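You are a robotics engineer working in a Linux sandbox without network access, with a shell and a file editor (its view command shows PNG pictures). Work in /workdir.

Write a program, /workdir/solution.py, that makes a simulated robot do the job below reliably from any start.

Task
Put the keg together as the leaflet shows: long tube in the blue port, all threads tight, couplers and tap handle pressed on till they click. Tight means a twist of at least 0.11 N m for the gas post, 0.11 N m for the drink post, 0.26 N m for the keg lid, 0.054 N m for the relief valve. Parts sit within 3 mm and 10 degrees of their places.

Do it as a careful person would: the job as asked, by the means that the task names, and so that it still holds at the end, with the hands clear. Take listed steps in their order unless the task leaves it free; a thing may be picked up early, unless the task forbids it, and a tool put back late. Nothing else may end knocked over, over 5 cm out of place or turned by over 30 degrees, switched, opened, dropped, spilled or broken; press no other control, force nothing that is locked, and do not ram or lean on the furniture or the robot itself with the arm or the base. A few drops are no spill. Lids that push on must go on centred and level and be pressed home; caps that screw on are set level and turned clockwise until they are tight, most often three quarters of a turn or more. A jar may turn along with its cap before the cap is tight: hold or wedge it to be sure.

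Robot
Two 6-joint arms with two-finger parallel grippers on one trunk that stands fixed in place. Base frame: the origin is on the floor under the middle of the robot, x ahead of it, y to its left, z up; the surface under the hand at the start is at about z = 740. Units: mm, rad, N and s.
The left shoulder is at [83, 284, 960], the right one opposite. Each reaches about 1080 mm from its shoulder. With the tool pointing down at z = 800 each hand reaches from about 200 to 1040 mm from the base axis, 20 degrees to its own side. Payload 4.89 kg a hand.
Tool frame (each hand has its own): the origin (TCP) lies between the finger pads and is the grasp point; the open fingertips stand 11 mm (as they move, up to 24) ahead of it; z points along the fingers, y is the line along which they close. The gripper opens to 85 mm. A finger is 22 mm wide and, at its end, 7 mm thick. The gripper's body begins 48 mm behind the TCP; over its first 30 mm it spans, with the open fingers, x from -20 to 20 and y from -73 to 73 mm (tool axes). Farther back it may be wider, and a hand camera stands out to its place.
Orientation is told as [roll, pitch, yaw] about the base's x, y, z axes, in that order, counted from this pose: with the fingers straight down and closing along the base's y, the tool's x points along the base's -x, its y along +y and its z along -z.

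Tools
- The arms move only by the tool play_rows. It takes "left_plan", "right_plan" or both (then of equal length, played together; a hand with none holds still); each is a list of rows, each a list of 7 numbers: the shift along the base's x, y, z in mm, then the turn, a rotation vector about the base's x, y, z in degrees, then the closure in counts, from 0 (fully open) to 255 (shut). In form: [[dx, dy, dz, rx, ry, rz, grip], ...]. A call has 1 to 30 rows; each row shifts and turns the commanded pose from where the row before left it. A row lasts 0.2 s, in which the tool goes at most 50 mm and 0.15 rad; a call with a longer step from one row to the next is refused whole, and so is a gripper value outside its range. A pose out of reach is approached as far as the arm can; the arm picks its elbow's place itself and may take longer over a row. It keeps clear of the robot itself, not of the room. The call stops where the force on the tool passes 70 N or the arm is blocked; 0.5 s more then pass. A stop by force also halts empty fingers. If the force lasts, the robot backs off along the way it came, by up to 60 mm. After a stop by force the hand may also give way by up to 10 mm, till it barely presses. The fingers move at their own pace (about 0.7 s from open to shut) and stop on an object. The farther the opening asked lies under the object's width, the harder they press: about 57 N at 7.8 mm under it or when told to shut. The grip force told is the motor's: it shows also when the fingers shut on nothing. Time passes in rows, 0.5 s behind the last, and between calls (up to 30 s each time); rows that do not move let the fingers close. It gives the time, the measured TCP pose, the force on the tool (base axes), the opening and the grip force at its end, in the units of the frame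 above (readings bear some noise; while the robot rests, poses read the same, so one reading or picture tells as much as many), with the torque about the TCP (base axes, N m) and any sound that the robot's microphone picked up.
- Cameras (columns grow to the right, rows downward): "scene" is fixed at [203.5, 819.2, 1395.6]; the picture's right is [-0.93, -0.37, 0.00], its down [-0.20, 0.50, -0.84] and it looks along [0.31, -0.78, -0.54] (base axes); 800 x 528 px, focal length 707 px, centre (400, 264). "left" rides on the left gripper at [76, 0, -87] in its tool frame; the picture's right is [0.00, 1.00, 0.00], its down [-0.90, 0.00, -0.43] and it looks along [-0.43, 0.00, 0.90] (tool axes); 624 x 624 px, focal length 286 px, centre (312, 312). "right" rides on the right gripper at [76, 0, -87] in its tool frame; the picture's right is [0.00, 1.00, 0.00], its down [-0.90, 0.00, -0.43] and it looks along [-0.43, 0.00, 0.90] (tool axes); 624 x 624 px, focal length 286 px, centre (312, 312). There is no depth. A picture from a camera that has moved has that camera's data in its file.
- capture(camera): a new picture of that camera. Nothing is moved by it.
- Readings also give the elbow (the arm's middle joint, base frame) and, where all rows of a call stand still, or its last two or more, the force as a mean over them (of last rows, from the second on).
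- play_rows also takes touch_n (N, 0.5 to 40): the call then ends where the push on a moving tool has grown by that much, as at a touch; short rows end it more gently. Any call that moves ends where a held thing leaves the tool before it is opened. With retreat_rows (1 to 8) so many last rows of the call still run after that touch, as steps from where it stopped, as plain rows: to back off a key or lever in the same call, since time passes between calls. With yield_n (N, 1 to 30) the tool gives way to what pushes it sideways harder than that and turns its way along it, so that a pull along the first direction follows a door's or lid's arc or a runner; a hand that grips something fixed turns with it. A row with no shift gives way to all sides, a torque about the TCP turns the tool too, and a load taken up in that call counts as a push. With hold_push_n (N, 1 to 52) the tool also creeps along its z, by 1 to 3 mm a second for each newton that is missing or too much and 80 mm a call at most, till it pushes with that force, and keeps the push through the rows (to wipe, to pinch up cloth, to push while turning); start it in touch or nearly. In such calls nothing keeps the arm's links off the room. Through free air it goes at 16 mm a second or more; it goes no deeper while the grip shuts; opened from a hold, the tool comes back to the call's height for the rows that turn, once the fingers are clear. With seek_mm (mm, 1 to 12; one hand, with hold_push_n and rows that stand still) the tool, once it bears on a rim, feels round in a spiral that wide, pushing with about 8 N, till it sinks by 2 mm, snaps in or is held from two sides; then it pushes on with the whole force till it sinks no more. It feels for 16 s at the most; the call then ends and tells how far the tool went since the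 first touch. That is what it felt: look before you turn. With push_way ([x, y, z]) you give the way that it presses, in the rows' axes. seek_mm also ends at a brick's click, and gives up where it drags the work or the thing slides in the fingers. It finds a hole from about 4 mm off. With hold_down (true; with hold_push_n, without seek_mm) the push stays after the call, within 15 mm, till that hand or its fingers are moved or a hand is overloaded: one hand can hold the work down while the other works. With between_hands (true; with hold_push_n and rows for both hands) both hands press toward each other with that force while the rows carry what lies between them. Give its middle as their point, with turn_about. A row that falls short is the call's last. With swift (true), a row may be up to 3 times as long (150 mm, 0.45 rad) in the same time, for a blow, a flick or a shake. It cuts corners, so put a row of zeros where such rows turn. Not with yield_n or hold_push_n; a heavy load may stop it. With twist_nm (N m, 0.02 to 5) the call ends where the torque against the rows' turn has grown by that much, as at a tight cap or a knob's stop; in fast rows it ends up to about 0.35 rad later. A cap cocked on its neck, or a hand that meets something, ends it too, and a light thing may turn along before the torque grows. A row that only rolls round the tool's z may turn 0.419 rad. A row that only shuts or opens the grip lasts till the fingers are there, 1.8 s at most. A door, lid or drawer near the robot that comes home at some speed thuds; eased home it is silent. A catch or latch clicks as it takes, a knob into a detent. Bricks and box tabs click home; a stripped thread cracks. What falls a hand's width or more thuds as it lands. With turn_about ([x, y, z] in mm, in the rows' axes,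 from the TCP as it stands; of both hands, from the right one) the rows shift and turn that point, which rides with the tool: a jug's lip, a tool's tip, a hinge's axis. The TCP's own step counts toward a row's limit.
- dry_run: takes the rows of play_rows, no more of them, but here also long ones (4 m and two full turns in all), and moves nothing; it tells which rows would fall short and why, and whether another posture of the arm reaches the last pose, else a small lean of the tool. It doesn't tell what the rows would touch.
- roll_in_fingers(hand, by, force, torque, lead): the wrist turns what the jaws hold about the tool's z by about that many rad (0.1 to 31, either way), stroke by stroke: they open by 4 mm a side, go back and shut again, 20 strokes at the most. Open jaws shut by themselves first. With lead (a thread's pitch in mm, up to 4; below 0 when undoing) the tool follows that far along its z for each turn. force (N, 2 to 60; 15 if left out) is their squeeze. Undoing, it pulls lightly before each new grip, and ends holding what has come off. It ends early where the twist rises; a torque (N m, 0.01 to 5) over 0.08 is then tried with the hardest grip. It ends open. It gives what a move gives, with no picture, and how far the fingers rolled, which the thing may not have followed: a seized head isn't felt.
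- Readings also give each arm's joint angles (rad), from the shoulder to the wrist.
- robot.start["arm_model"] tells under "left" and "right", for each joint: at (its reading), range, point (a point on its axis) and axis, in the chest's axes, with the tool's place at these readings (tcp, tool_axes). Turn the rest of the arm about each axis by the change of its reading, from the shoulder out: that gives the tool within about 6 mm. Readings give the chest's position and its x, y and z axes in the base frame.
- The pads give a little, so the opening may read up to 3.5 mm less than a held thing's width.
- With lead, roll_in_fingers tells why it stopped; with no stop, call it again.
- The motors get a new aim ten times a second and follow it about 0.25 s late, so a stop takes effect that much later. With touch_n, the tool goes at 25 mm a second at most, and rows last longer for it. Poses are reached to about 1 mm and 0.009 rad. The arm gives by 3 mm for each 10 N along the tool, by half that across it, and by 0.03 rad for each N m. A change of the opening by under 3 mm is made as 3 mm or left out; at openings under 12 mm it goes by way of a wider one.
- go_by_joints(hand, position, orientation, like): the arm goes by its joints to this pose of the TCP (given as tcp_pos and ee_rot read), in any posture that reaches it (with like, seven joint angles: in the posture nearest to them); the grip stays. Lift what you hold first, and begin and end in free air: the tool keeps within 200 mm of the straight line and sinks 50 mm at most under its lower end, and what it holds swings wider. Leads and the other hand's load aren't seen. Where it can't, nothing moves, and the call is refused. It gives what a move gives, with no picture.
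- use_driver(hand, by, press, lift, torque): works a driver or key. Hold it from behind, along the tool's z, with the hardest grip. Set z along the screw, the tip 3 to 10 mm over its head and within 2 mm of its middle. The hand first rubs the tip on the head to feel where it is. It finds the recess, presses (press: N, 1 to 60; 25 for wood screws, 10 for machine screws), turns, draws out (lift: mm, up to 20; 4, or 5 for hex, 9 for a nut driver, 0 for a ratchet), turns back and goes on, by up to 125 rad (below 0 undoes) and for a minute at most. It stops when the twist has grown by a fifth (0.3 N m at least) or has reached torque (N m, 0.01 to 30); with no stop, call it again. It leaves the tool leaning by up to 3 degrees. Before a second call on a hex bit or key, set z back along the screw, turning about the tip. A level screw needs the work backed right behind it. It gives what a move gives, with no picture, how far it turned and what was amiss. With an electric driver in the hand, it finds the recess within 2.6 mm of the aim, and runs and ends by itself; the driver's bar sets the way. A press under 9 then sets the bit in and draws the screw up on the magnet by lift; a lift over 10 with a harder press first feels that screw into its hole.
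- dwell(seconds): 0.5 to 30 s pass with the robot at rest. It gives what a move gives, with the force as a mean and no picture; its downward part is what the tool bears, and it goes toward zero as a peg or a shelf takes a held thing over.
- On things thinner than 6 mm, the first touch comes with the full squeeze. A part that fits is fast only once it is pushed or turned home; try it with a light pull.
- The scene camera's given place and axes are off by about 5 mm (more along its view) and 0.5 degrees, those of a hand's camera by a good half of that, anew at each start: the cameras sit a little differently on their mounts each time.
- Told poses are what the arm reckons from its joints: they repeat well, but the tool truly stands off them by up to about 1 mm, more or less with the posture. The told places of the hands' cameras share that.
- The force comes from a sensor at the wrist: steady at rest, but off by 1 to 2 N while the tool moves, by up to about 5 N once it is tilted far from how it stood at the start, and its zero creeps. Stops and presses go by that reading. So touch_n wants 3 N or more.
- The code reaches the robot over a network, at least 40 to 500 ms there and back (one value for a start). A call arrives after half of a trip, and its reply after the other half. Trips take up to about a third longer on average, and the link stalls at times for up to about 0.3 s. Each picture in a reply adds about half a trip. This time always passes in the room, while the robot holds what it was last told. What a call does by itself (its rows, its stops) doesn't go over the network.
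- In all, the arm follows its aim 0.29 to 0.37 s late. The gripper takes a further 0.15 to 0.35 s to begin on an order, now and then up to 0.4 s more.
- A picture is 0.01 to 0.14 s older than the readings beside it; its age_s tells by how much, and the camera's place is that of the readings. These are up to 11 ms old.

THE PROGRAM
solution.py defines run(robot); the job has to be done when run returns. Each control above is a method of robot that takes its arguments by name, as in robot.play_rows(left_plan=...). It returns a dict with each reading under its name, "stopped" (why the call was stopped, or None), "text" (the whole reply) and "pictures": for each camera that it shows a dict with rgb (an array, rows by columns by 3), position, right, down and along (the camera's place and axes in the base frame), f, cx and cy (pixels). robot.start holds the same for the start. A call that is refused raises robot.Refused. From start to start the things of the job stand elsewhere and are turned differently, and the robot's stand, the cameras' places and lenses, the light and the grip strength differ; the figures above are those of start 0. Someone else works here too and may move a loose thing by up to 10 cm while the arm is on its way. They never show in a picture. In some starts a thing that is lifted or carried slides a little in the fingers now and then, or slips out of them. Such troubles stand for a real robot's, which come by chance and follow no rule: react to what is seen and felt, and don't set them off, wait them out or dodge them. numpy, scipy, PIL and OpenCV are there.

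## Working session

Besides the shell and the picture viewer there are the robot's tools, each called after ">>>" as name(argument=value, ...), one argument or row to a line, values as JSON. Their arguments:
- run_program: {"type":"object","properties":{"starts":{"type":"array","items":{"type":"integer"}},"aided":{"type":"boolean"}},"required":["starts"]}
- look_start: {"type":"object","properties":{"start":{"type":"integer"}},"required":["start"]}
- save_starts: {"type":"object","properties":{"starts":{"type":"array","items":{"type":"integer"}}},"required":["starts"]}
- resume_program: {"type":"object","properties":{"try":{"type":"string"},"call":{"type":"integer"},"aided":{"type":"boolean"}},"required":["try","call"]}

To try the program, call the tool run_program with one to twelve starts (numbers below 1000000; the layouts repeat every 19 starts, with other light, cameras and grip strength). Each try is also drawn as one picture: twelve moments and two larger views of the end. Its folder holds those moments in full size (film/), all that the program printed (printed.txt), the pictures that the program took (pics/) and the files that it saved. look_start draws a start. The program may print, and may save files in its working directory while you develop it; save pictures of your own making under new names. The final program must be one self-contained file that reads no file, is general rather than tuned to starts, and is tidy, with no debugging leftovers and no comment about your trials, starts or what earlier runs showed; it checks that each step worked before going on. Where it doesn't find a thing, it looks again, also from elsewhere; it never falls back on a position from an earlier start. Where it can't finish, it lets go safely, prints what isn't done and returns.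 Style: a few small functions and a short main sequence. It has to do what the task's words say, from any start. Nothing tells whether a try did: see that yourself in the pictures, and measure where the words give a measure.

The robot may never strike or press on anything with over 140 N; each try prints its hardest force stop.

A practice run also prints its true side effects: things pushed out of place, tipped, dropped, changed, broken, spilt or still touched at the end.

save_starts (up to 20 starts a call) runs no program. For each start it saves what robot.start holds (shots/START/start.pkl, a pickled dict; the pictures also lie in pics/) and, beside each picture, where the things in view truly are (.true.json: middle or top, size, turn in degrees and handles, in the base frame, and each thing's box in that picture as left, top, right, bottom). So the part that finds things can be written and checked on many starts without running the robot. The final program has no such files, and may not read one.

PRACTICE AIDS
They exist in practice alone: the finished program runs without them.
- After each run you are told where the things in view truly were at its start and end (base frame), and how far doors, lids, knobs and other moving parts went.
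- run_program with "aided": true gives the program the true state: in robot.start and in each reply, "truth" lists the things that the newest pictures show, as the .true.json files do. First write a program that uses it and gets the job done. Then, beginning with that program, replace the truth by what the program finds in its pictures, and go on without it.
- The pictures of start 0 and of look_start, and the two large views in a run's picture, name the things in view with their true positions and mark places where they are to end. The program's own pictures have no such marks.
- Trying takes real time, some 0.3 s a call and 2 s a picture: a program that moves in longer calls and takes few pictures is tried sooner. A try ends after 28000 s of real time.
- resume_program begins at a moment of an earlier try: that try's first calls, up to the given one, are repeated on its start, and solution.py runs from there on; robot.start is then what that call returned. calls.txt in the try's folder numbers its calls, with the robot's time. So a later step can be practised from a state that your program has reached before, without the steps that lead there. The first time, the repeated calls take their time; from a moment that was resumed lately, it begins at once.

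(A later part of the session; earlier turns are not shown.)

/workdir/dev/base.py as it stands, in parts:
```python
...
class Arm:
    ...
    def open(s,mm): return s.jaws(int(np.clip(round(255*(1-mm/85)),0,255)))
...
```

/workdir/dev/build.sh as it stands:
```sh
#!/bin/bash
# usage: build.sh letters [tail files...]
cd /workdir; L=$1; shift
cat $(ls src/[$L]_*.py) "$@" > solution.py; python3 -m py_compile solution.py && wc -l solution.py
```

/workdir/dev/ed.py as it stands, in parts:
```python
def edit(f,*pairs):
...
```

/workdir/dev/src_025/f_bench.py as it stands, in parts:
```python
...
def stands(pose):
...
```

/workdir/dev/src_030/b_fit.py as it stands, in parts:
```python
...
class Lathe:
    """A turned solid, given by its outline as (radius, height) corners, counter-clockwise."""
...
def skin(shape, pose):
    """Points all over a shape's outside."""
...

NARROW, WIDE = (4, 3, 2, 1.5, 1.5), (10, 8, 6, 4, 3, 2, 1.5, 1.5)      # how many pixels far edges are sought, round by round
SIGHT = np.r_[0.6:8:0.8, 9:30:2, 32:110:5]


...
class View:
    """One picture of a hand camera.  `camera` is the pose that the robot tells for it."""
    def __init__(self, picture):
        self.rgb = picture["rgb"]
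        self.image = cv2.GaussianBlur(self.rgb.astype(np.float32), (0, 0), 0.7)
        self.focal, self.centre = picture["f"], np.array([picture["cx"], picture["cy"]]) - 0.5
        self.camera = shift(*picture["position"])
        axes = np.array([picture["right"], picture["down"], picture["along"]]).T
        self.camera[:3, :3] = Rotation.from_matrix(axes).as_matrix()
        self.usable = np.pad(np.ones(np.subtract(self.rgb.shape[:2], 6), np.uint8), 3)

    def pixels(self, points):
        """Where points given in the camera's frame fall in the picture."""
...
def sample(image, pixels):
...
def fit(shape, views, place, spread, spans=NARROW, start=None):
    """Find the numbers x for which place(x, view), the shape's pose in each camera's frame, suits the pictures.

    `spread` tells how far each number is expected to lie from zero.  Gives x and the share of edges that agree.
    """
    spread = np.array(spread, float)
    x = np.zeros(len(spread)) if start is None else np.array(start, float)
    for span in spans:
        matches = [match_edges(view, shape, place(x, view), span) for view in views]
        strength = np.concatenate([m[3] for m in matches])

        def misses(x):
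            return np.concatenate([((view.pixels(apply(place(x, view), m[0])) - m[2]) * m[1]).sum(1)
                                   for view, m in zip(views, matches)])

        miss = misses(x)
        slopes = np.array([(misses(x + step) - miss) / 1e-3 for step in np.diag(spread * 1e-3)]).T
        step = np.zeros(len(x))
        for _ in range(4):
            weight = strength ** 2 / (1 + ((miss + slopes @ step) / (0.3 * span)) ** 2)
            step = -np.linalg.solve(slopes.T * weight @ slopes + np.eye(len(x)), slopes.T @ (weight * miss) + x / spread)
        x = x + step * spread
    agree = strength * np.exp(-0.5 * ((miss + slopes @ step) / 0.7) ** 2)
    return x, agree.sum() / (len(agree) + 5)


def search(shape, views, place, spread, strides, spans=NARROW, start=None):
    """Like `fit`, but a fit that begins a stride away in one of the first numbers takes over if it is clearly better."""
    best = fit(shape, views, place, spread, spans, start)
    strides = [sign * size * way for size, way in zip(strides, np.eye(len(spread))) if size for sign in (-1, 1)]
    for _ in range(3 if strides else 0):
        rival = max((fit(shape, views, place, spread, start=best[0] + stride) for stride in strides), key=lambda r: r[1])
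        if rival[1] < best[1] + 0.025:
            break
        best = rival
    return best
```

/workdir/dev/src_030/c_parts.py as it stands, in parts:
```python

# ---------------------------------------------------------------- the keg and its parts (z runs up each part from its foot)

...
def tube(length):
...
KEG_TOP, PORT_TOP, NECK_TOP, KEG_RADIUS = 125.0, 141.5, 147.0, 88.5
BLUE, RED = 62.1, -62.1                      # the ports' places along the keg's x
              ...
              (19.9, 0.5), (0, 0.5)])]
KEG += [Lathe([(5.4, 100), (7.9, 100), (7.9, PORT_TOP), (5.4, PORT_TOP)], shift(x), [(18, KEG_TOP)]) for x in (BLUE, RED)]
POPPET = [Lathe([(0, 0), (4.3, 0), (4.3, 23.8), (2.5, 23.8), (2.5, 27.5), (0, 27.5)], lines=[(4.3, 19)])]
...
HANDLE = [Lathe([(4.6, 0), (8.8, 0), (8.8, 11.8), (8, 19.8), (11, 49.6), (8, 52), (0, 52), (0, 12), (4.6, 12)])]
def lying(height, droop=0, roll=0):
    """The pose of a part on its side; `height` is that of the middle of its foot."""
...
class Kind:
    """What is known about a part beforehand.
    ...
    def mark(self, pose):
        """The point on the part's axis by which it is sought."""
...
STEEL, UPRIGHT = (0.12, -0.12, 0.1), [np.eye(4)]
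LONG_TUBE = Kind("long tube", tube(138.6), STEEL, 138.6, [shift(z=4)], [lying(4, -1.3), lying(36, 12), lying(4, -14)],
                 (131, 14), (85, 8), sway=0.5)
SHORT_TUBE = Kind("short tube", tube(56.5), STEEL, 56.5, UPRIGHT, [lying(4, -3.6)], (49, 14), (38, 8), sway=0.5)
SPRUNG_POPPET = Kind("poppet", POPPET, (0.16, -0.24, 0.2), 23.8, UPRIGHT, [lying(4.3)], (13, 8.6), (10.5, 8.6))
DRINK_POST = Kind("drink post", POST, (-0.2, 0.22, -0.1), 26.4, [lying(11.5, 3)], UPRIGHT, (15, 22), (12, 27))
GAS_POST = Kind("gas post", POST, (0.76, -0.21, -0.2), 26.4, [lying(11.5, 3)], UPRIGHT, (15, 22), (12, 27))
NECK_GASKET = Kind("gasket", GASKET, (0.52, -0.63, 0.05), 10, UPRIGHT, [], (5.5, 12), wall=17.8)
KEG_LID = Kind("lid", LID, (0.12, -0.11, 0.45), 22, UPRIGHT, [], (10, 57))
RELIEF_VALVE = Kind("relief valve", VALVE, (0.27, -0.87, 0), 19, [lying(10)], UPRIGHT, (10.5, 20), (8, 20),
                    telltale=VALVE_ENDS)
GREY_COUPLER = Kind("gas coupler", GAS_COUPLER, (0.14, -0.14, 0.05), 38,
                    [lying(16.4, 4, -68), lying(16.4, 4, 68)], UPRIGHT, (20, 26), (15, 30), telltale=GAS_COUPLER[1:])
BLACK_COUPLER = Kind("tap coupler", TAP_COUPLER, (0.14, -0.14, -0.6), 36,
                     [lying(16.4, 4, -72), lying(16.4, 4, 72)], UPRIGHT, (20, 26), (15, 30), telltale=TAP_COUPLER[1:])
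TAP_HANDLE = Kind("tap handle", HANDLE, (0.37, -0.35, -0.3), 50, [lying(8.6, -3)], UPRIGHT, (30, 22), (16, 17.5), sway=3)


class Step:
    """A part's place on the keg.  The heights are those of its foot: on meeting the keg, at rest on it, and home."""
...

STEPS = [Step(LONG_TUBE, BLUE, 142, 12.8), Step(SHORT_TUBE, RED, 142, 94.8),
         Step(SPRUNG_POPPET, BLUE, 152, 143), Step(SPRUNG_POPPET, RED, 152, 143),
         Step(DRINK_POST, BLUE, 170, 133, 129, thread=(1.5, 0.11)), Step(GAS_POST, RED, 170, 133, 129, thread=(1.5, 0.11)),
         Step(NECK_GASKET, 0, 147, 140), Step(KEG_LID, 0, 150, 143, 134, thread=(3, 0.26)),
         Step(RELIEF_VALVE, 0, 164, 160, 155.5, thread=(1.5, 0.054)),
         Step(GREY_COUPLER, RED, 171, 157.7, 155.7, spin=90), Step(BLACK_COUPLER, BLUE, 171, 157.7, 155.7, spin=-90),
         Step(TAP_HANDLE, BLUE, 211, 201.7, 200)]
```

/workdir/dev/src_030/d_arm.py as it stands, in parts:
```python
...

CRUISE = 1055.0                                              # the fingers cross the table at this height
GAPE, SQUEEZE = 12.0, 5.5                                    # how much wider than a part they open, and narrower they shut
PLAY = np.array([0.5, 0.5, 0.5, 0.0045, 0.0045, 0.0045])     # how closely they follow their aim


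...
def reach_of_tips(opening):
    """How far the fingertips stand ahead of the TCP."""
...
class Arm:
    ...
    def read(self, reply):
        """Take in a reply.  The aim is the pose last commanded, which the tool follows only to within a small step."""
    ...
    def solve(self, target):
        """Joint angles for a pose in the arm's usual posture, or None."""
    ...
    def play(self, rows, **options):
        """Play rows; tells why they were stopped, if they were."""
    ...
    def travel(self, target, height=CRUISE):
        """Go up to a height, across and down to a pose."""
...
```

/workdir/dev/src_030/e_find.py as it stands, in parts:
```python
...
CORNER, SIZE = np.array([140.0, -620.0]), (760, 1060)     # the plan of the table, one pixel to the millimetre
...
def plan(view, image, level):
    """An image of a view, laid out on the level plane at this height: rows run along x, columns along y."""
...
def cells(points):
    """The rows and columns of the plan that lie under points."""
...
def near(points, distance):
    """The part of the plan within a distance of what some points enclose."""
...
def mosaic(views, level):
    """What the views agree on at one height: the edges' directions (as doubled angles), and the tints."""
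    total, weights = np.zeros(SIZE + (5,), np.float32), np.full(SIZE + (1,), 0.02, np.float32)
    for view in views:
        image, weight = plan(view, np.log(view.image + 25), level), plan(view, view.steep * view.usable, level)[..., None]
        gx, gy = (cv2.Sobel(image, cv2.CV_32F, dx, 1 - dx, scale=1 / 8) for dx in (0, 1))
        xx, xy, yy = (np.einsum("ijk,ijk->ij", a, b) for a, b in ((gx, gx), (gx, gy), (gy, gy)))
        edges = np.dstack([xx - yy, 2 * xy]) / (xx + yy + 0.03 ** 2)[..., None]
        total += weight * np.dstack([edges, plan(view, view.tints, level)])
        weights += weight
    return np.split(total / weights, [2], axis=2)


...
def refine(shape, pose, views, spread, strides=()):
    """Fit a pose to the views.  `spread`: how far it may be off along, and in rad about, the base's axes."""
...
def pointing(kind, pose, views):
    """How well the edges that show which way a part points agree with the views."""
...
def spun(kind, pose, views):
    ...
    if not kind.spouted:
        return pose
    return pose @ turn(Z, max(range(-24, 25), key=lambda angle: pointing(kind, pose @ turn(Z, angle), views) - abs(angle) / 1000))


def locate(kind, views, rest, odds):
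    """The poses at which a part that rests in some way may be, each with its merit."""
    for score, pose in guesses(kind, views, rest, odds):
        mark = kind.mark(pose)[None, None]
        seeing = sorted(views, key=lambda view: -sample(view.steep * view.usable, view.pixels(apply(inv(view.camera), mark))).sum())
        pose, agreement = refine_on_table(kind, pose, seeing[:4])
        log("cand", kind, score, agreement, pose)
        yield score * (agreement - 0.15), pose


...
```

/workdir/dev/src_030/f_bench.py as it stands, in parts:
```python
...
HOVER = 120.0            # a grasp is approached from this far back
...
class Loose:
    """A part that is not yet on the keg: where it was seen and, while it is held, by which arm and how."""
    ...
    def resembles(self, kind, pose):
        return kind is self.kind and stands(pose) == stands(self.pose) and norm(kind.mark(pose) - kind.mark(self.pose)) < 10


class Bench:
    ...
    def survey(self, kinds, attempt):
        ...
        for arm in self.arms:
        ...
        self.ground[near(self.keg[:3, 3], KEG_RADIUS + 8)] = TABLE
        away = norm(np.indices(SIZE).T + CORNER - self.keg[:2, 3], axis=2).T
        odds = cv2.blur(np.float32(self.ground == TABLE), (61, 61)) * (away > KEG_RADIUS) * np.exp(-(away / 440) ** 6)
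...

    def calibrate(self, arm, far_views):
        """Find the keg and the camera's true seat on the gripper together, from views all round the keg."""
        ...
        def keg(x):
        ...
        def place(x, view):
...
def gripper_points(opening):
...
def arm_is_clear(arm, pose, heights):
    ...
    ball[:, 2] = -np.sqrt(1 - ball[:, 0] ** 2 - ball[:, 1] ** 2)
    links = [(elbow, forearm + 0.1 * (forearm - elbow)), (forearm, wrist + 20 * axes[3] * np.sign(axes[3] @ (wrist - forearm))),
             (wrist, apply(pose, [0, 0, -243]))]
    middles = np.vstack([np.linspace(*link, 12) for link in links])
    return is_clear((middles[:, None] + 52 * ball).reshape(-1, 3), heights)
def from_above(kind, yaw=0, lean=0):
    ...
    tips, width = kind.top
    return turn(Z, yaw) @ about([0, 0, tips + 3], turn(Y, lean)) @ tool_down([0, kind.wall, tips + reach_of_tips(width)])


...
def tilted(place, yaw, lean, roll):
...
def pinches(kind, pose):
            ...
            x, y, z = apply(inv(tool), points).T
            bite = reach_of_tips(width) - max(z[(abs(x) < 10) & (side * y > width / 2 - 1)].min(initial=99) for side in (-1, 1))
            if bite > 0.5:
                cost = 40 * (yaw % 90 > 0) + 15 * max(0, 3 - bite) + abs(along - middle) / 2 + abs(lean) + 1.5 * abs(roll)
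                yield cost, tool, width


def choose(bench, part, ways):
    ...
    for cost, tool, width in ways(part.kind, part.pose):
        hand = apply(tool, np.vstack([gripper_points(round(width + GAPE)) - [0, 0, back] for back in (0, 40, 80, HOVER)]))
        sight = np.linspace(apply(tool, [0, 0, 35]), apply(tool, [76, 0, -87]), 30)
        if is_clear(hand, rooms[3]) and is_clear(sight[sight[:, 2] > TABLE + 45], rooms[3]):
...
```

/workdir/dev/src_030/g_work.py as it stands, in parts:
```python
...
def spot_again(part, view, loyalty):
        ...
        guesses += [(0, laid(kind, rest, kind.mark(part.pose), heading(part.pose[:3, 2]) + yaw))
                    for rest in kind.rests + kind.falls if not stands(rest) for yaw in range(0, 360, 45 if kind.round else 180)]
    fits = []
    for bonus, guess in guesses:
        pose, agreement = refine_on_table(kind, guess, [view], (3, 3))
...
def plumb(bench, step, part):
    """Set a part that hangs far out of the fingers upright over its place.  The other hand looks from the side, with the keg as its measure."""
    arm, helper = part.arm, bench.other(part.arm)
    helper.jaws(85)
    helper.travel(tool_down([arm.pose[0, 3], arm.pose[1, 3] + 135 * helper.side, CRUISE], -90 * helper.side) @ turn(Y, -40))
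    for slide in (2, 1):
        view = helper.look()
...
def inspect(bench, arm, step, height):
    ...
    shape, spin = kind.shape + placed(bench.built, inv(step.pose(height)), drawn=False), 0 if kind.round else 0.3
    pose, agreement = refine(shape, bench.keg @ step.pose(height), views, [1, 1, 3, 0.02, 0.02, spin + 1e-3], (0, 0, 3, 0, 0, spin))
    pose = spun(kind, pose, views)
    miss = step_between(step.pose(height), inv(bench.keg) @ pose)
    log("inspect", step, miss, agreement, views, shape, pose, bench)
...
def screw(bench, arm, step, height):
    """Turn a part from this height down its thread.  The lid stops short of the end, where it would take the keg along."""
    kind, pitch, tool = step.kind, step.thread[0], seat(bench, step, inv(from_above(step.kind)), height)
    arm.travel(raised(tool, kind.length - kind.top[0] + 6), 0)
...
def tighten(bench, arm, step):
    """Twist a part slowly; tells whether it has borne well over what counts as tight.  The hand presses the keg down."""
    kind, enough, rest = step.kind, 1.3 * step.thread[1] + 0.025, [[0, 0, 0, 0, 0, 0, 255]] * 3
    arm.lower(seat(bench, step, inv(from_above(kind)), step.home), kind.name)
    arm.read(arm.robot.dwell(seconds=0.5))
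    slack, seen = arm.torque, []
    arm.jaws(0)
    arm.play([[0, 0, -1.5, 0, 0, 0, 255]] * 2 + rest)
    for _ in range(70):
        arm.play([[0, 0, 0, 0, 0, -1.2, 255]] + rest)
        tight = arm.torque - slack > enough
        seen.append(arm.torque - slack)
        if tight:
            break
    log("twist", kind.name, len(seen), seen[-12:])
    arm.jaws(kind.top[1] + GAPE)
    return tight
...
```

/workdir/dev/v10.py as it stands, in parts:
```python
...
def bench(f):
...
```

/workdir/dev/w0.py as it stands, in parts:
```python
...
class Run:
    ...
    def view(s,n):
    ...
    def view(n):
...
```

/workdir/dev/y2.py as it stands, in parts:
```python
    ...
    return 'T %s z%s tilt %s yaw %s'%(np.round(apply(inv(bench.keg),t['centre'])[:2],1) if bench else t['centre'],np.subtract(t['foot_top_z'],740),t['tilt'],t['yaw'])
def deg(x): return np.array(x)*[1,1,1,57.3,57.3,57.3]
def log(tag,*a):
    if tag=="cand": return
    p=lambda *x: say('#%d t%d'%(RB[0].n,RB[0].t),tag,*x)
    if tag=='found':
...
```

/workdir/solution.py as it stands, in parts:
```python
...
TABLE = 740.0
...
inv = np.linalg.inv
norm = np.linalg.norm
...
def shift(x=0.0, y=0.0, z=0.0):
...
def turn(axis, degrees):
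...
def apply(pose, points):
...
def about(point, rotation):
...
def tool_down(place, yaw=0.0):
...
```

```bash
cd /workdir; cat > /tmp/e.py <<'E'
from ed import edit
edit('b_fit.py',
'''NARROW, WIDE = (4, 3, 2, 1.5, 1.5), (10, 8, 6, 4, 3, 2, 1.5, 1.5)      # how many pixels far edges are sought, round by round
SIGHT = np.r_[0.6:8:0.8, 9:30:2, 32:110:5]
''','''NARROW, WIDE = (4, 3, 2, 1.5, 1.5), (10, 8, 6, 4, 3, 2, 1.5, 1.5)    # how far edges are sought, round by round (px)
SIGHT = np.r_[0.6:8:0.8, 9:30:2, 32:110:5]                           # where a line of sight is tested for things in it
''',
'''        self.rgb = picture["rgb"]
        self.image = cv2.GaussianBlur(self.rgb.astype(np.float32), (0, 0), 0.7)
''','''        self.image = cv2.GaussianBlur(picture["rgb"].astype(np.float32), (0, 0), 0.7)
''','np.subtract(self.rgb.shape[:2], 6)','np.subtract(self.image.shape[:2], 6)',
'''            step = -np.linalg.solve(slopes.T * weight @ slopes + np.eye(len(x)), slopes.T @ (weight * miss) + x / spread)
''','''            weighted = slopes.T * weight
            step = -np.linalg.solve(weighted @ slopes + np.eye(len(x)), weighted @ miss + x / spread)
''',
'''"""Like `fit`, but a fit that begins a stride away in one of the first numbers takes over if it is clearly better."""''',
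'''"""Like `fit`, but a fit that begins a stride away in one of the numbers takes over if it is clearly better."""''',
'''        rival = max((fit(shape, views, place, spread, start=best[0] + stride) for stride in strides), key=lambda r: r[1])
''','''        rivals = [fit(shape, views, place, spread, start=best[0] + stride) for stride in strides]
        rival = max(rivals, key=lambda result: result[1])
''')
edit('c_parts.py',
'''# ---------------------------------------------------------------- the keg and its parts (z runs up each part from its foot)''',
'''# ---------------------------------------------------------------- the keg and its parts (z runs up from a part's foot)''',
'''LONG_TUBE = Kind("long tube", tube(138.6), STEEL, 138.6, [shift(z=4)], [lying(4, -1.3), lying(36, 12), lying(4, -14)],
                 (131, 14), (85, 8), sway=0.5)''','''LONG_TUBE = Kind("long tube", tube(138.6), STEEL, 138.6,
                 [shift(z=4)], [lying(4, -1.3), lying(36, 12), lying(4, -14)], (131, 14), (85, 8), sway=0.5)''',
'''TAP_HANDLE = Kind("tap handle", HANDLE, (0.37, -0.35, -0.3), 50, [lying(8.6, -3)], UPRIGHT, (30, 22), (16, 17.5), sway=3)''',
'''TAP_HANDLE = Kind("tap handle", HANDLE, (0.37, -0.35, -0.3), 50,
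                  [lying(8.6, -3)], UPRIGHT, (30, 22), (16, 17.5), sway=3)''',
'''KEG += [Lathe([(5.4, 100), (7.9, 100), (7.9, PORT_TOP), (5.4, PORT_TOP)], shift(x), [(18, KEG_TOP)]) for x in (BLUE, RED)]''',
'''KEG += [Lathe([(5.4, 100), (7.9, 100), (7.9, PORT_TOP), (5.4, PORT_TOP)], shift(x), lines=[(18, KEG_TOP)])
        for x in (BLUE, RED)]''',
'''STEPS = [Step(LONG_TUBE, BLUE, 142, 12.8), Step(SHORT_TUBE, RED, 142, 94.8),
         Step(SPRUNG_POPPET, BLUE, 152, 143), Step(SPRUNG_POPPET, RED, 152, 143),
         Step(DRINK_POST, BLUE, 170, 133, 129, thread=(1.5, 0.11)), Step(GAS_POST, RED, 170, 133, 129, thread=(1.5, 0.11)),
         Step(NECK_GASKET, 0, 147, 140), Step(KEG_LID, 0, 150, 143, 134, thread=(3, 0.26)),
         Step(RELIEF_VALVE, 0, 164, 160, 155.5, thread=(1.5, 0.054)),
         Step(GREY_COUPLER, RED, 171, 157.7, 155.7, spin=90), Step(BLACK_COUPLER, BLUE, 171, 157.7, 155.7, spin=-90),
''','''STEPS = [Step(LONG_TUBE, BLUE, 142, 12.8),
         Step(SHORT_TUBE, RED, 142, 94.8),
         Step(SPRUNG_POPPET, BLUE, 152, 143),
         Step(SPRUNG_POPPET, RED, 152, 143),
         Step(DRINK_POST, BLUE, 170, 133, 129, thread=(1.5, 0.11)),
         Step(GAS_POST, RED, 170, 133, 129, thread=(1.5, 0.11)),
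         Step(NECK_GASKET, 0, 147, 140),
         Step(KEG_LID, 0, 150, 143, 134, thread=(3, 0.26)),
         Step(RELIEF_VALVE, 0, 164, 160, 155.5, thread=(1.5, 0.054)),
         Step(GREY_COUPLER, RED, 171, 157.7, 155.7, spin=90),
         Step(BLACK_COUPLER, BLUE, 171, 157.7, 155.7, spin=-90),
''')
edit('d_arm.py',
'''CRUISE = 1055.0                                              # the fingers cross the table at this height
GAPE, SQUEEZE = 12.0, 5.5                                    # how much wider than a part they open, and narrower they shut
PLAY = np.array([0.5, 0.5, 0.5, 0.0045, 0.0045, 0.0045])     # how closely they follow their aim
''','''CRUISE = 1055.0                              # the fingers cross the table at this height
GAPE, SQUEEZE = 12.0, 5.5                    # how much wider than a part they open, and how much narrower they shut
PLAY = np.repeat([0.5, 0.0045], 3)           # how closely they follow their aim
''')
edit('e_find.py',
'''        image, weight = plan(view, np.log(view.image + 25), level), plan(view, view.steep * view.usable, level)[..., None]
''','''        image = plan(view, np.log(view.image + 25), level)
        weight = plan(view, view.steep * view.usable, level)[..., None]
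''',
'''    return pose @ turn(Z, max(range(-24, 25), key=lambda angle: pointing(kind, pose @ turn(Z, angle), views) - abs(angle) / 1000))
''','''    merits = {angle: pointing(kind, pose @ turn(Z, angle), views) - abs(angle) / 1000 for angle in range(-24, 25)}
    return pose @ turn(Z, max(merits, key=merits.get))


def steepness(view, point):
    """How well a view looks down on a point."""
    return sample(view.steep * view.usable, view.pixels(apply(inv(view.camera), [[point]]))).item()
''',
'''        mark = kind.mark(pose)[None, None]
        seeing = sorted(views, key=lambda view: -sample(view.steep * view.usable, view.pixels(apply(inv(view.camera), mark))).sum())
''','''        seeing = sorted(views, key=lambda view: -steepness(view, kind.mark(pose)))
''','''        log("cand", kind, score, agreement, pose)
''','')
edit('f_bench.py',
'''        return kind is self.kind and stands(pose) == stands(self.pose) and norm(kind.mark(pose) - kind.mark(self.pose)) < 10
''','''        alike = kind is self.kind and stands(pose) == stands(self.pose)
        return alike and norm(kind.mark(pose) - kind.mark(self.pose)) < 10
''',
'''    links = [(elbow, forearm + 0.1 * (forearm - elbow)), (forearm, wrist + 20 * axes[3] * np.sign(axes[3] @ (wrist - forearm))),
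''','''    links = [(elbow, forearm + 0.1 * (forearm - elbow)),
             (forearm, wrist + 20 * axes[3] * np.sign(axes[3] @ (wrist - forearm))),
''',
'''    return turn(Z, yaw) @ about([0, 0, tips + 3], turn(Y, lean)) @ tool_down([0, kind.wall, tips + reach_of_tips(width)])
''','''    tool = tool_down([0, kind.wall, tips + reach_of_tips(width)])
    return turn(Z, yaw) @ about([0, 0, tips + 3], turn(Y, lean)) @ tool
''',
'''            bite = reach_of_tips(width) - max(z[(abs(x) < 10) & (side * y > width / 2 - 1)].min(initial=99) for side in (-1, 1))
            if bite > 0.5:
                cost = 40 * (yaw % 90 > 0) + 15 * max(0, 3 - bite) + abs(along - middle) / 2 + abs(lean) + 1.5 * abs(roll)
                yield cost, tool, width
''','''            touches = [z[(abs(x) < 10) & (side * y > width / 2 - 1)].min(initial=99) for side in (-1, 1)]
            bite = reach_of_tips(width) - max(touches)
            if bite > 0.5:
                risk = 40 * (yaw % 90 > 0) + 15 * max(0, 3 - bite) + abs(along - middle) / 2
                yield risk + abs(lean) + 1.5 * abs(roll), tool, width
''',
'''        hand = apply(tool, np.vstack([gripper_points(round(width + GAPE)) - [0, 0, back] for back in (0, 40, 80, HOVER)]))
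''','''        points = gripper_points(round(width + GAPE))
        hand = apply(tool, np.vstack([points - back * Z for back in (0, 40, 80, HOVER)]))
''')
s=open('/workdir/src/f_bench.py').read()
a=s.index('        away = norm(np.indices'); b=s.index('    def calibrate(')
s=s[:a]+'''        self.find_parts(kinds, views, fallen=attempt > 0)

    def find_parts(self, kinds, views, fallen):
        """Note the likeliest pose of each part, the big ones first.  Parts lie on the mat, around the keg."""
        away = norm(np.indices(SIZE).T + CORNER - self.keg[:2, 3], axis=2).T
        odds = cv2.blur(np.float32(self.ground == TABLE), (61, 61)) * (away > KEG_RADIUS) * np.exp(-(away / 440) ** 6)
        beyond = ndimage.distance_transform_edt(~self.mat)
        self.loose = []
        for kind in sorted(set(kinds), key=lambda kind: (-kind.top[1], -kind.tint[0], kind.name)):
            found = [(merit * 0.4 ** sum(dud.resembles(kind, pose) for dud in self.duds), pose)
                     for rest in kind.rests + (kind.falls if fallen else [])
                     for merit, pose in locate(kind, views, rest, odds * (beyond < 14 - kind.length / 10))]
            found.sort(key=lambda guess: -guess[0])
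            log("found", kind, found)
            apart = (pose for _, pose in found if odds[cells(kind.mark(pose))] > 0)
            for pose in itertools.islice(apart, kinds.count(kind)):
                self.loose.append(Loose(kind, pose))
                odds[near(skin(kind.shape, pose), 4)] = 0
                if not (kind is LONG_TUBE and stands(pose)):
                    self.ground[near(skin(kind.shape, pose), 12)] = TABLE

'''+s[b:]
open('/workdir/src/f_bench.py','w').write(s)
edit('e_find.py','''        yield score * (agreement - 0.15), pose
''','''        merit = score * (agreement - 0.15)
        if merit > 0.006:
            yield merit, pose
''')
edit('g_work.py',
'''                    for rest in kind.rests + kind.falls if not stands(rest) for yaw in range(0, 360, 45 if kind.round else 180)]
''','''                    for rest in kind.rests + kind.falls if not stands(rest)
                    for yaw in range(0, 360, 45 if kind.round else 180)]
''',
'''    """Set a part that hangs far out of the fingers upright over its place.  The other hand looks from the side, with the keg as its measure."""
''','''    """Set a part that hangs far out of the fingers upright over its place.

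    The other hand looks from the side, with the keg as its measure.
    """
''',
'''    helper.travel(tool_down([arm.pose[0, 3], arm.pose[1, 3] + 135 * helper.side, CRUISE], -90 * helper.side) @ turn(Y, -40))
''','''    helper.travel(tilted([arm.pose[0, 3], arm.pose[1, 3] + 135 * helper.side, CRUISE], -90 * helper.side, -40, 0))
''',
'''    pose, agreement = refine(shape, bench.keg @ step.pose(height), views, [1, 1, 3, 0.02, 0.02, spin + 1e-3], (0, 0, 3, 0, 0, spin))
''','''    pose, agreement = refine(shape, bench.keg @ step.pose(height), views,
                             [1, 1, 3, 0.02, 0.02, spin + 1e-3], (0, 0, 3, 0, 0, spin))
''',
'''    """Turn a part from this height down its thread.  The lid stops short of the end, where it would take the keg along."""
''','''    """Turn a part from this height down its thread.  The lid stops short of the end, lest it take the keg along."""
''',
'''    """Twist a part slowly; tells whether it has borne well over what counts as tight.  The hand presses the keg down."""
''','''    """Twist a part slowly while pressing the keg down; tells whether it has borne well over what counts as tight."""
''',
'''    slack, seen = arm.torque, []
''','''    slack = arm.torque
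''',
'''        arm.play([[0, 0, 0, 0, 0, -1.2, 255]] + rest)
        tight = arm.torque - slack > enough
        seen.append(arm.torque - slack)
        if tight:
            break
    log("twist", kind.name, len(seen), seen[-12:])
''','''        arm.play([[0, 0, 0, 0, 0, -min(1.2, 11 * step.thread[1]), 255]] + rest)
        tight = arm.torque - slack > enough
        log("tw", kind.name, arm.torque - slack, tight)
        if tight:
            break
''')
edit('/workdir/dev/y2.py','''    if tag=="cand": return
''','''    if tag=="tw":
        TW.append(a[1])
        if a[2] or len(TW)==70: log('twist',a[0],len(TW),TW[-12:]); TW.clear()
        return
''','def deg(x)','''TW=[]
_init=View.__init__
def _v(s,p): _init(s,p); s.rgb=p['rgb']
View.__init__=_v
def deg(x)''')
E
dev/py /tmp/e.py; awk 'length>120 {print FILENAME":"FNR": "length}' src/*.py
cat > dev/clean.sh <<'E'
#!/bin/bash
# the program without its log lines
cd /workdir; cat src/[a-g]_*.py | grep -v -E '^\s*log\(' > solution.py; python3 -m py_compile solution.py && wc -l solution.py; grep -n 'log(' solution.py | grep -v np.log
E
chmod +x dev/clean.sh; dev/clean.sh; timeout 300 dev/py s1.py 0 030_start70 029_start24; sed -n '/^def tighten/,/^def swivel/p;/^def plumb/,/^def touch_off/p;/^def press/,/^def bring/p' solution.py
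```

```text
1318 solution.py
030_start70 L13 50s 
029_start24 L5 54s 
def plumb(bench, step, part):
    """Set a part that hangs far out of the fingers upright over its place.

    The other hand looks from the side, with the keg as its measure.
    """
    arm, helper = part.arm, bench.other(part.arm)
    helper.jaws(85)
    helper.travel(tilted([arm.pose[0, 3], arm.pose[1, 3] + 135 * helper.side, CRUISE], -90 * helper.side, -40, 0))
    for slide in (2, 1):
        view = helper.look()
        for box in gripper_boxes(arm.width):
            view.ignore(apply(arm.pose, grid(*box)))
        keg, agreement = refine(bench.built, bench.keg, [view], [2, 2, 1, 1e-4, 1e-4, 0.01], (2.5, 2.5))
        view.camera = bench.keg @ inv(keg) @ view.camera
        check_grip(part, [arm.look(), view], slide)
        arm.move(seat(bench, step, part.grip, step.meets + 15))
    helper.park()


def touch_off(bench, step, part):
def tighten(bench, arm, step):
    """Twist a part slowly while pressing the keg down; tells whether it has borne well over what counts as tight."""
    kind, enough, rest = step.kind, 1.3 * step.thread[1] + 0.025, [[0, 0, 0, 0, 0, 0, 255]] * 3
    arm.lower(seat(bench, step, inv(from_above(kind)), step.home), kind.name)
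    arm.read(arm.robot.dwell(seconds=0.5))
    slack = arm.torque
    arm.jaws(0)
    arm.play([[0, 0, -1.5, 0, 0, 0, 255]] * 2 + rest)
    for _ in range(70):
        arm.play([[0, 0, 0, 0, 0, -min(1.2, 11 * step.thread[1]), 255]] + rest)
        tight = arm.torque - slack > enough
        if tight:
            break
    arm.jaws(kind.top[1] + GAPE)
    return tight


def swivel(bench, arm, step, pose):
def press(bench, arm, step):
    """Press a part with the shut fingertips; tells whether it clicked."""
    top = tool_down(apply(bench.keg, [step.x, 0, step.rests + step.kind.length + reach_of_tips(0)]))
    arm.travel(raised(top, 10), 0)
    arm.jaws(0)
    arm.sounds.clear()
    arm.feel(raised(top, -6), 4, pace=2)
    for _ in range(20):
        if "snap" in arm.sounds or arm.force[2] > 54:
            break
        arm.play([[0, 0, -0.75, 0, 0, 0, 255]] * 2 + [[0, 0, 0, 0, 0, 0, 255]] * 2)
    arm.move(raised(top, 15), pace=10)
    arm.jaws(step.kind.top[1] + GAPE)
    return "snap" in arm.sounds


def bring(bench, step):
```

```bash
cd /workdir; dev/build.sh a-g dev/y_common.py dev/y2.py
```

```text
1418 solution.py
```

>>> run_program(
  starts=[73,74,75,62],
  aided=true,
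)

```text
start 73: the program ran to its end; ended at 2254 s after 1009 calls; force stops 0; side effects: none; picture: runs/031_start73/film.png
truly, at the start (base frame, mm): small keg middle [405.0, -45.0, 813.0], turned -90.0 degrees; short gas tube middle [242.0, 139.0, 769.0], turned -96.0 degrees; sprung poppet middle [252.0, -97.0, 753.0], turned 158.0 degrees; long dip tube middle [449.0, 109.0, 813.0], turned -91.0 degrees; sprung poppet middle [280.0, -51.0, 753.0], turned -169.0 degrees; neck gasket middle [599.0, -203.0, 745.0], turned 113.0 degrees; gas post middle [484.0, 178.0, 751.0], turned 53.0 degrees; gas coupler middle [575.0, -101.0, 753.0], turned 171.0 degrees; drink post middle [323.0, 187.0, 751.0], turned -58.0 degrees; tap coupler middle [230.0, 17.0, 750.0], turned -120.0 degrees; keg lid middle [446.0, -298.0, 755.0], turned 9.0 degrees; relief valve middle [253.0, -293.0, 750.0], turned 157.0 degrees; tap handle middle [320.0, -234.0, 750.0], turned -11.0 degrees; tube rack middle [376.0, 110.0, 757.0], turned -91.0 degrees; end panel middle [450.0, -386.0, 844.0], turned -90.0 degrees; enamel tray middle [460.0, 405.0, 750.0], turned -90.0 degrees
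truly, at the end (base frame, mm): small keg middle [405.0, -45.0, 813.0], turned -90.0 degrees; gas post middle [405.0, 17.0, 890.0], turned 95.0 degrees; gas coupler middle [413.0, 17.0, 918.0], turned -90.0 degrees; drink post middle [405.0, -107.0, 890.0], turned 104.0 degrees; tap coupler middle [387.0, -107.0, 924.0], turned -90.0 degrees; keg lid middle [405.0, -45.0, 889.0], turned 79.0 degrees; relief valve middle [405.0, -45.0, 908.0], turned -94.0 degrees; tap handle middle [404.0, -107.0, 967.0], turned -92.0 degrees; end panel middle [450.0, -422.0, 844.0], turned -90.0 degrees; end panel middle [450.0, -386.0, 844.0], turned -90.0 degrees; side slat middle [390.0, -494.0, 771.0], turned 0.0 degrees; side slat middle [390.0, -458.0, 771.0], turned 0.0 degrees; handle knob middle [500.0, -595.0, 750.0], turned -90.0 degrees; carrier base middle [395.0, -655.0, 746.0], turned -90.0 degrees; short divider middle [328.0, -422.0, 771.0], turned -90.0 degrees; grooved rack middle [390.0, -440.0, 751.0], turned -90.0 degrees
The keg is put together.

start 74: the program ran to its end; ended at 1910 s after 999 calls; force stops 0; side effects: none; picture: runs/031_start74/film.png
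truly, at the start (base frame, mm): small keg middle [365.0, 77.0, 813.0], turned -100.0 degrees; short gas tube middle [281.0, 290.0, 769.0], turned 143.0 degrees; sprung poppet middle [213.0, 30.0, 753.0], turned -28.0 degrees; long dip tube middle [506.0, 286.0, 813.0], turned -89.0 degrees; sprung poppet middle [293.0, -51.0, 753.0], turned 160.0 degrees; neck gasket middle [554.0, 185.0, 745.0], turned 63.0 degrees; gas post middle [225.0, 127.0, 751.0], turned 5.0 degrees; gas coupler middle [409.0, -169.0, 753.0], turned 180.0 degrees; drink post middle [245.0, 234.0, 751.0], turned -61.0 degrees; tap coupler middle [542.0, -13.0, 750.0], turned -15.0 degrees; keg lid middle [554.0, -115.0, 755.0], turned -35.0 degrees; relief valve middle [560.0, 93.0, 750.0], turned -157.0 degrees; tap handle middle [373.0, -109.0, 750.0], turned 176.0 degrees; end panel middle [450.0, -236.0, 844.0], turned -90.0 degrees; end panel middle [450.0, -272.0, 844.0], turned -90.0 degrees; keg leaflet middle [710.0, 156.0, 873.0], turned -87.0 degrees
truly, at the end (base frame, mm): small keg middle [365.0, 76.0, 813.0], turned -101.0 degrees; gas post middle [376.0, 137.0, 890.0], turned 101.0 degrees; gas coupler middle [384.0, 136.0, 918.0], turned -101.0 degrees; drink post middle [353.0, 15.0, 890.0], turned 100.0 degrees; tap coupler middle [336.0, 19.0, 924.0], turned -102.0 degrees; keg lid middle [365.0, 76.0, 889.0], turned -43.0 degrees; relief valve middle [365.0, 76.0, 908.0], turned 88.0 degrees; tap handle middle [353.0, 15.0, 967.0], turned -89.0 degrees; enamel tray middle [460.0, 555.0, 750.0], turned -90.0 degrees; carrier base middle [395.0, -505.0, 746.0], turned -90.0 degrees; flask funnel middle [280.0, 610.0, 768.0], turned -90.0 degrees; carrying handle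 middle [276.0, -505.0, 761.0], turned 0.0 degrees; handle knob middle [500.0, -445.0, 750.0], turned -90.0 degrees; small sieve middle [280.0, 527.0, 748.0], turned -90.0 degrees; handle rest middle [275.0, -505.0, 749.0], turned -90.0 degrees; wooden lid middle [280.0, 445.0, 754.0], turned -90.0 degrees
The keg is put together.

start 75: the program ran to its end; ended at 2721 s after 1507 calls; force stops 0; side effects: none; picture: runs/031_start75/film.png
truly, at the start (base frame, mm): small keg middle [396.0, 71.0, 813.0], turned -89.0 degrees; short gas tube middle [507.0, 322.0, 769.0], turned 83.0 degrees; sprung poppet middle [454.0, 265.0, 753.0], turned 169.0 degrees; long dip tube middle [473.0, 200.0, 813.0], turned -90.0 degrees; sprung poppet middle [349.0, -44.0, 753.0], turned -37.0 degrees; neck gasket middle [557.0, -114.0, 745.0], turned -83.0 degrees; gas post middle [243.0, 155.0, 751.0], turned 100.0 degrees; gas coupler middle [285.0, -103.0, 753.0], turned -96.0 degrees; drink post middle [349.0, 273.0, 751.0], turned -62.0 degrees; tap coupler middle [486.0, -222.0, 750.0], turned -15.0 degrees; keg lid middle [403.0, -124.0, 755.0], turned 28.0 degrees; relief valve middle [252.0, -180.0, 750.0], turned -36.0 degrees; tap handle middle [532.0, 61.0, 750.0], turned -127.0 degrees; keg leaflet middle [735.0, -5.0, 873.0], turned -97.0 degrees; end panel middle [450.0, -286.0, 844.0], turned -90.0 degrees; end panel middle [450.0, -322.0, 844.0], turned -90.0 degrees
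truly, at the end (base frame, mm): small keg middle [396.0, 71.0, 813.0], turned -90.0 degrees; gas post middle [395.0, 133.0, 890.0], turned 96.0 degrees; gas coupler middle [403.0, 133.0, 918.0], turned -89.0 degrees; drink post middle [396.0, 9.0, 890.0], turned 99.0 degrees; tap coupler middle [378.0, 9.0, 924.0], turned -89.0 degrees; keg lid middle [396.0, 71.0, 889.0], turned 24.0 degrees; relief valve middle [396.0, 71.0, 908.0], turned -89.0 degrees; tap handle middle [396.0, 9.0, 967.0], turned 112.0 degrees; carrier base middle [395.0, -555.0, 746.0], turned -90.0 degrees; enamel tray middle [460.0, 505.0, 750.0], turned -90.0 degrees; handle knob middle [500.0, -495.0, 750.0], turned -90.0 degrees; carrying handle middle [276.0, -555.0, 761.0], turned 0.0 degrees; end panel middle [450.0, -322.0, 844.0], turned -90.0 degrees; side slat middle [390.0, -394.0, 771.0], turned 0.0 degrees; handle rest middle [275.0, -555.0, 749.0], turned -90.0 degrees; side slat middle [390.0, -358.0, 771.0], turned 0.0 degrees
Trouble: the left arm was stopped: stopped in row 3 (left hand): the held thing left the tool; the commanded pose is now the measured one
Trouble: the left arm was stopped: stopped in row 2 (left hand): the held thing left the tool; the commanded pose is now the measured one
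Trouble: the tap handle is not in the fingers as it should be
The keg is put together.

start 62: the program ran to its end; ended at 1940 s after 985 calls; force stops 0; side effects: none; picture: runs/031_start62/film.png
truly, at the start (base frame, mm): small keg middle [528.0, -95.0, 813.0], turned -94.0 degrees; short gas tube middle [319.0, 23.0, 769.0], turned 72.0 degrees; sprung poppet middle [623.0, 94.0, 753.0], turned -39.0 degrees; long dip tube middle [544.0, 82.0, 813.0], turned -102.0 degrees; sprung poppet middle [596.0, 132.0, 753.0], turned 167.0 degrees; neck gasket middle [420.0, -244.0, 745.0], turned -8.0 degrees; gas post middle [533.0, 188.0, 751.0], turned 113.0 degrees; gas coupler middle [334.0, -127.0, 753.0], turned -131.0 degrees; drink post middle [334.0, 69.0, 751.0], turned 152.0 degrees; tap coupler middle [651.0, -261.0, 750.0], turned 147.0 degrees; keg lid middle [458.0, -334.0, 755.0], turned -23.0 degrees; relief valve middle [610.0, -358.0, 750.0], turned -89.0 degrees; tap handle middle [351.0, -303.0, 750.0], turned -9.0 degrees; end panel middle [550.0, -436.0, 844.0], turned -90.0 degrees; end panel middle [550.0, -472.0, 844.0], turned -90.0 degrees; short divider middle [428.0, -436.0, 771.0], turned -90.0 degrees
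truly, at the end (base frame, mm): small keg middle [528.0, -95.0, 813.0], turned -94.0 degrees; gas post middle [533.0, -34.0, 890.0], turned 99.0 degrees; gas coupler middle [540.0, -34.0, 918.0], turned -94.0 degrees; drink post middle [524.0, -157.0, 890.0], turned 102.0 degrees; tap coupler middle [506.0, -156.0, 924.0], turned -94.0 degrees; keg lid middle [528.0, -95.0, 889.0], turned -28.0 degrees; relief valve middle [528.0, -95.0, 908.0], turned -82.0 degrees; tap handle middle [524.0, -157.0, 967.0], turned -92.0 degrees; end panel middle [550.0, -472.0, 844.0], turned -90.0 degrees; end panel middle [550.0, -436.0, 844.0], turned -90.0 degrees; side slat middle [490.0, -544.0, 771.0], turned 0.0 degrees; small flask middle [380.0, 495.0, 781.0], turned -90.0 degrees; short divider middle [428.0, -472.0, 771.0], turned -90.0 degrees; side slat middle [490.0, -508.0, 771.0], turned 0.0 degrees; short divider middle [428.0, -436.0, 771.0], turned -90.0 degrees; grooved rack middle [490.0, -490.0, 751.0], turned -90.0 degrees
The keg is put together.
```

```bash
cd /workdir; python3 dev/why.py 031_start75 7; for s in 73 74 75 62; do echo == $s; grep -E "twist [a-z]+ ?[a-z]* [0-9]|press|choice.*pinches" runs/031_start$s/log.txt | grep -v hardest | cut -c1-130; done
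```

```text
#105 t160 found lid [(0.202, 2)]
#105 t160 found gas coupler [(0.058, 4), (0.039, 8)]
#105 t160 found tap coupler [(0.049, 6), (0.031, 35), (0.014, 6)]
#105 t160 found gas post [(0.041, 1), (0.014, 2), (0.007, 308)]
#105 t160 found tap handle [(0.127, 1), (0.01, 347), (0.006, 255)]
#105 t160 found drink post [(0.041, 3)]
#105 t160 found relief valve [(0.07, 3), (0.024, 3), (0.01, 445)]
#105 t160 found long tube [(0.079, 0)]
#105 t160 found short tube [(0.249, 2)]
#105 t160 found gasket [(0.183, 1)]
#105 t160 found poppet [(0.13, 2), (0.122, 1), (0.007, 271)]
#824 t1619 choice tap coupler grasps left 25.294 30 [-0.  0.]
#831 t1630 pre tap coupler 0.53 [ 1.88  0.61 -4.16] margin 0.26
#833 t1633 pre tap coupler 0.52 [ 2.1   0.9  -4.04] margin 0.47
#835 t1636 pre tap coupler 0.54 [ 1.86  0.96 -4.07] margin 0.54
#837 t1639 pre tap coupler 0.43 [ 1.93  1.09 -4.19] margin 0.41
#838 t1642 grasp tap coupler left w 29.9 gf 30.1 lean 0
   #839 play_rows stopped in row 3 (left hand): the held thing left the tool; the commanded pose is now the measured one
#839 t1643 trouble the left arm was stopped: stopped in row 3 (left hand): the held thing left the tool; the commanded pose is now the measured one
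#945 t1815 found tap coupler [(0.047, 6), (0.03, 35), (0.008, 10)]
#945 t1815 found tap handle [(0.127, 1)]
#946 t1815 choice tap coupler grasps left 24.772 30 [-0.  0.]
#955 t1857 pre tap coupler 0.52 [ 2.81  0.5  -4.03] margin 0.29
#957 t1861 pre tap coupler 0.53 [ 2.67  0.52 -3.87] margin 0.50
#959 t1863 pre tap coupler 0.54 [ 2.83  0.63 -3.74] margin 0.58
#961 t1866 pre tap coupler 0.42 [ 2.78  0.75 -3.81] margin 0.32
#962 t1869 grasp tap coupler left w 29.7 gf 29.9 lean 0
   #963 play_rows stopped in row 2 (left hand): the held thing left the tool; the commanded pose is now the measured one
#963 t1871 trouble the left arm was stopped: stopped in row 2 (left hand): the held thing left the tool; the commanded pose is now the measured one
#1069 t2047 found tap handle [(0.116, 1)]
#1268 t2288 choice tap handle grasps left 3.0 17.5 [-0.  0.]
#1276 t2300 pre tap handle 0.52 [ 0.31 -0.77 -1.18] margin 0.47
#1278 t2304 pre tap handle 0.47 [ 0.32 -0.94 -1.14] margin 0.56
#1280 t2307 pre tap handle 0.43 [ 0.26 -0.64 -1.04] margin 0.50
#1282 t2310 pre tap handle 0.40 [ 0.34 -0.63 -0.92] margin 0.54
#1283 t2312 grasp tap handle left w 17.7 gf 30.9 lean 0
#1290 t2329 held tap handle [-0.82  1.38 -0.36 -0.64  1.34  0.  ] 0.19 [  2.03  -7.91 -19.29] tilt 45.6 T [470.0, -175.0, 1054.0] z[293. 334.] tilt 76
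#1290 t2329 trouble the tap handle is not in the fingers as it should be
== 73
#386 t811 twist drink post 9 [0.1  0.13 0.14 0.14 0.15 0.15 0.16 0.16 0.17]
#475 t1073 twist gas post 11 [0.11 0.08 0.1  0.12 0.13 0.11 0.15 0.13 0.16 0.15 0.18]
#604 t1409 twist lid 37 [-0.04  0.04  0.05  0.04  0.04  0.04  0.04  0.07  0.11  0.16  0.25  0.44]
#696 t1659 twist relief valve 4 [0.09 0.08 0.09 0.2 ]
#790 t1837 press [-4.2  2.5 38.2] -1.649
#895 t2044 press [-2.8 -1.1 38.6] -2.049
#988 t2217 press [-1.4 -1.4 11.2] -1.349
== 74
#398 t670 twist drink post 6 [0.12 0.14 0.1  0.14 0.15 0.17]
#490 t903 twist gas post 6 [0.11 0.12 0.13 0.14 0.16 0.18]
#630 t1227 twist lid 42 [0.07 0.08 0.04 0.06 0.07 0.11 0.14 0.13 0.15 0.23 0.33 0.39]
#721 t1457 twist relief valve 1 [0.1]
#808 t1602 press [-6.1  3.  40.3] -1.454
#896 t1745 press [-0.7 -2.3 16.1] -1.849
#988 t1889 press [-1.8  1.5 19. ] -1.05
== 75
#380 t672 twist drink post 7 [0.14 0.11 0.13 0.12 0.13 0.13 0.18]
#481 t921 twist gas post 11 [0.11 0.11 0.12 0.12 0.16 0.16 0.15 0.14 0.16 0.15 0.19]
#615 t1222 twist lid 39 [0.04 0.02 0.04 0.03 0.05 0.04 0.04 0.06 0.1  0.13 0.24 0.43]
#703 t1438 twist relief valve 1 [0.1]
#808 t1595 press [-1.6  1.1 20.9] -1.054
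#1147 t2203 press [ 0.7  1.3 20.6] -1.037
#1162 t2227 choice tap handle pinches left 16.0 52.806 [-16.   0.]
#1491 t2694 press [-1.5 -2.  17.2] -1.437
== 62
#374 t685 twist drink post 4 [0.14 0.16 0.15 0.17]
#471 t929 twist gas post 7 [0.12 0.02 0.15 0.14 0.16 0.16 0.17]
#610 t1239 twist lid 38 [0.06 0.05 0.04 0.04 0.04 0.04 0.07 0.12 0.14 0.19 0.3  0.54]
#701 t1469 twist relief valve 3 [0.09 0.09 0.1 ]
#794 t1621 press [-0.1  3.1 28.8] -1.157
#883 t1768 press [-3.1  3.  37. ] -1.353
#969 t1912 press [-0.4  1.4 10.3] -0.753
```

```bash
cd /workdir; cp -r src dev/src_031; dev/clean.sh; cp solution.py dev/clean_032.py; grep -n -i -E "truth|open\(|debug|start [0-9]" solution.py; tail -20 solution.py
```

```text
1318 solution.py
        bench.seated, bench.fast = [], False
        raise Trouble(f"the {step.kind.name} is not home")
    bench.built += placed(step.kind.shape, shift(step.x, 0, step.home) @ turn(Z, heading(pose[:3, 0])))
    bench.seated, bench.fast = [], False


def run(robot):
    bench, to_do = Bench(robot), list(STEPS)
    for attempt in range(ATTEMPTS + 1):
        try:
            let_go(bench)
            if not to_do or attempt == ATTEMPTS:
                break
            bench.survey([step.kind for step in to_do[bool(bench.seated):]], attempt)
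            while to_do:
                fasten(bench, bring(bench, to_do[0]), to_do[0])
                to_do.pop(0)
        except (Trouble, robot.Refused) as trouble:
            print("Trouble:", trouble)
    print("Not done: " + ", ".join(step.kind.name for step in to_do) if to_do else "The keg is put together.")
```

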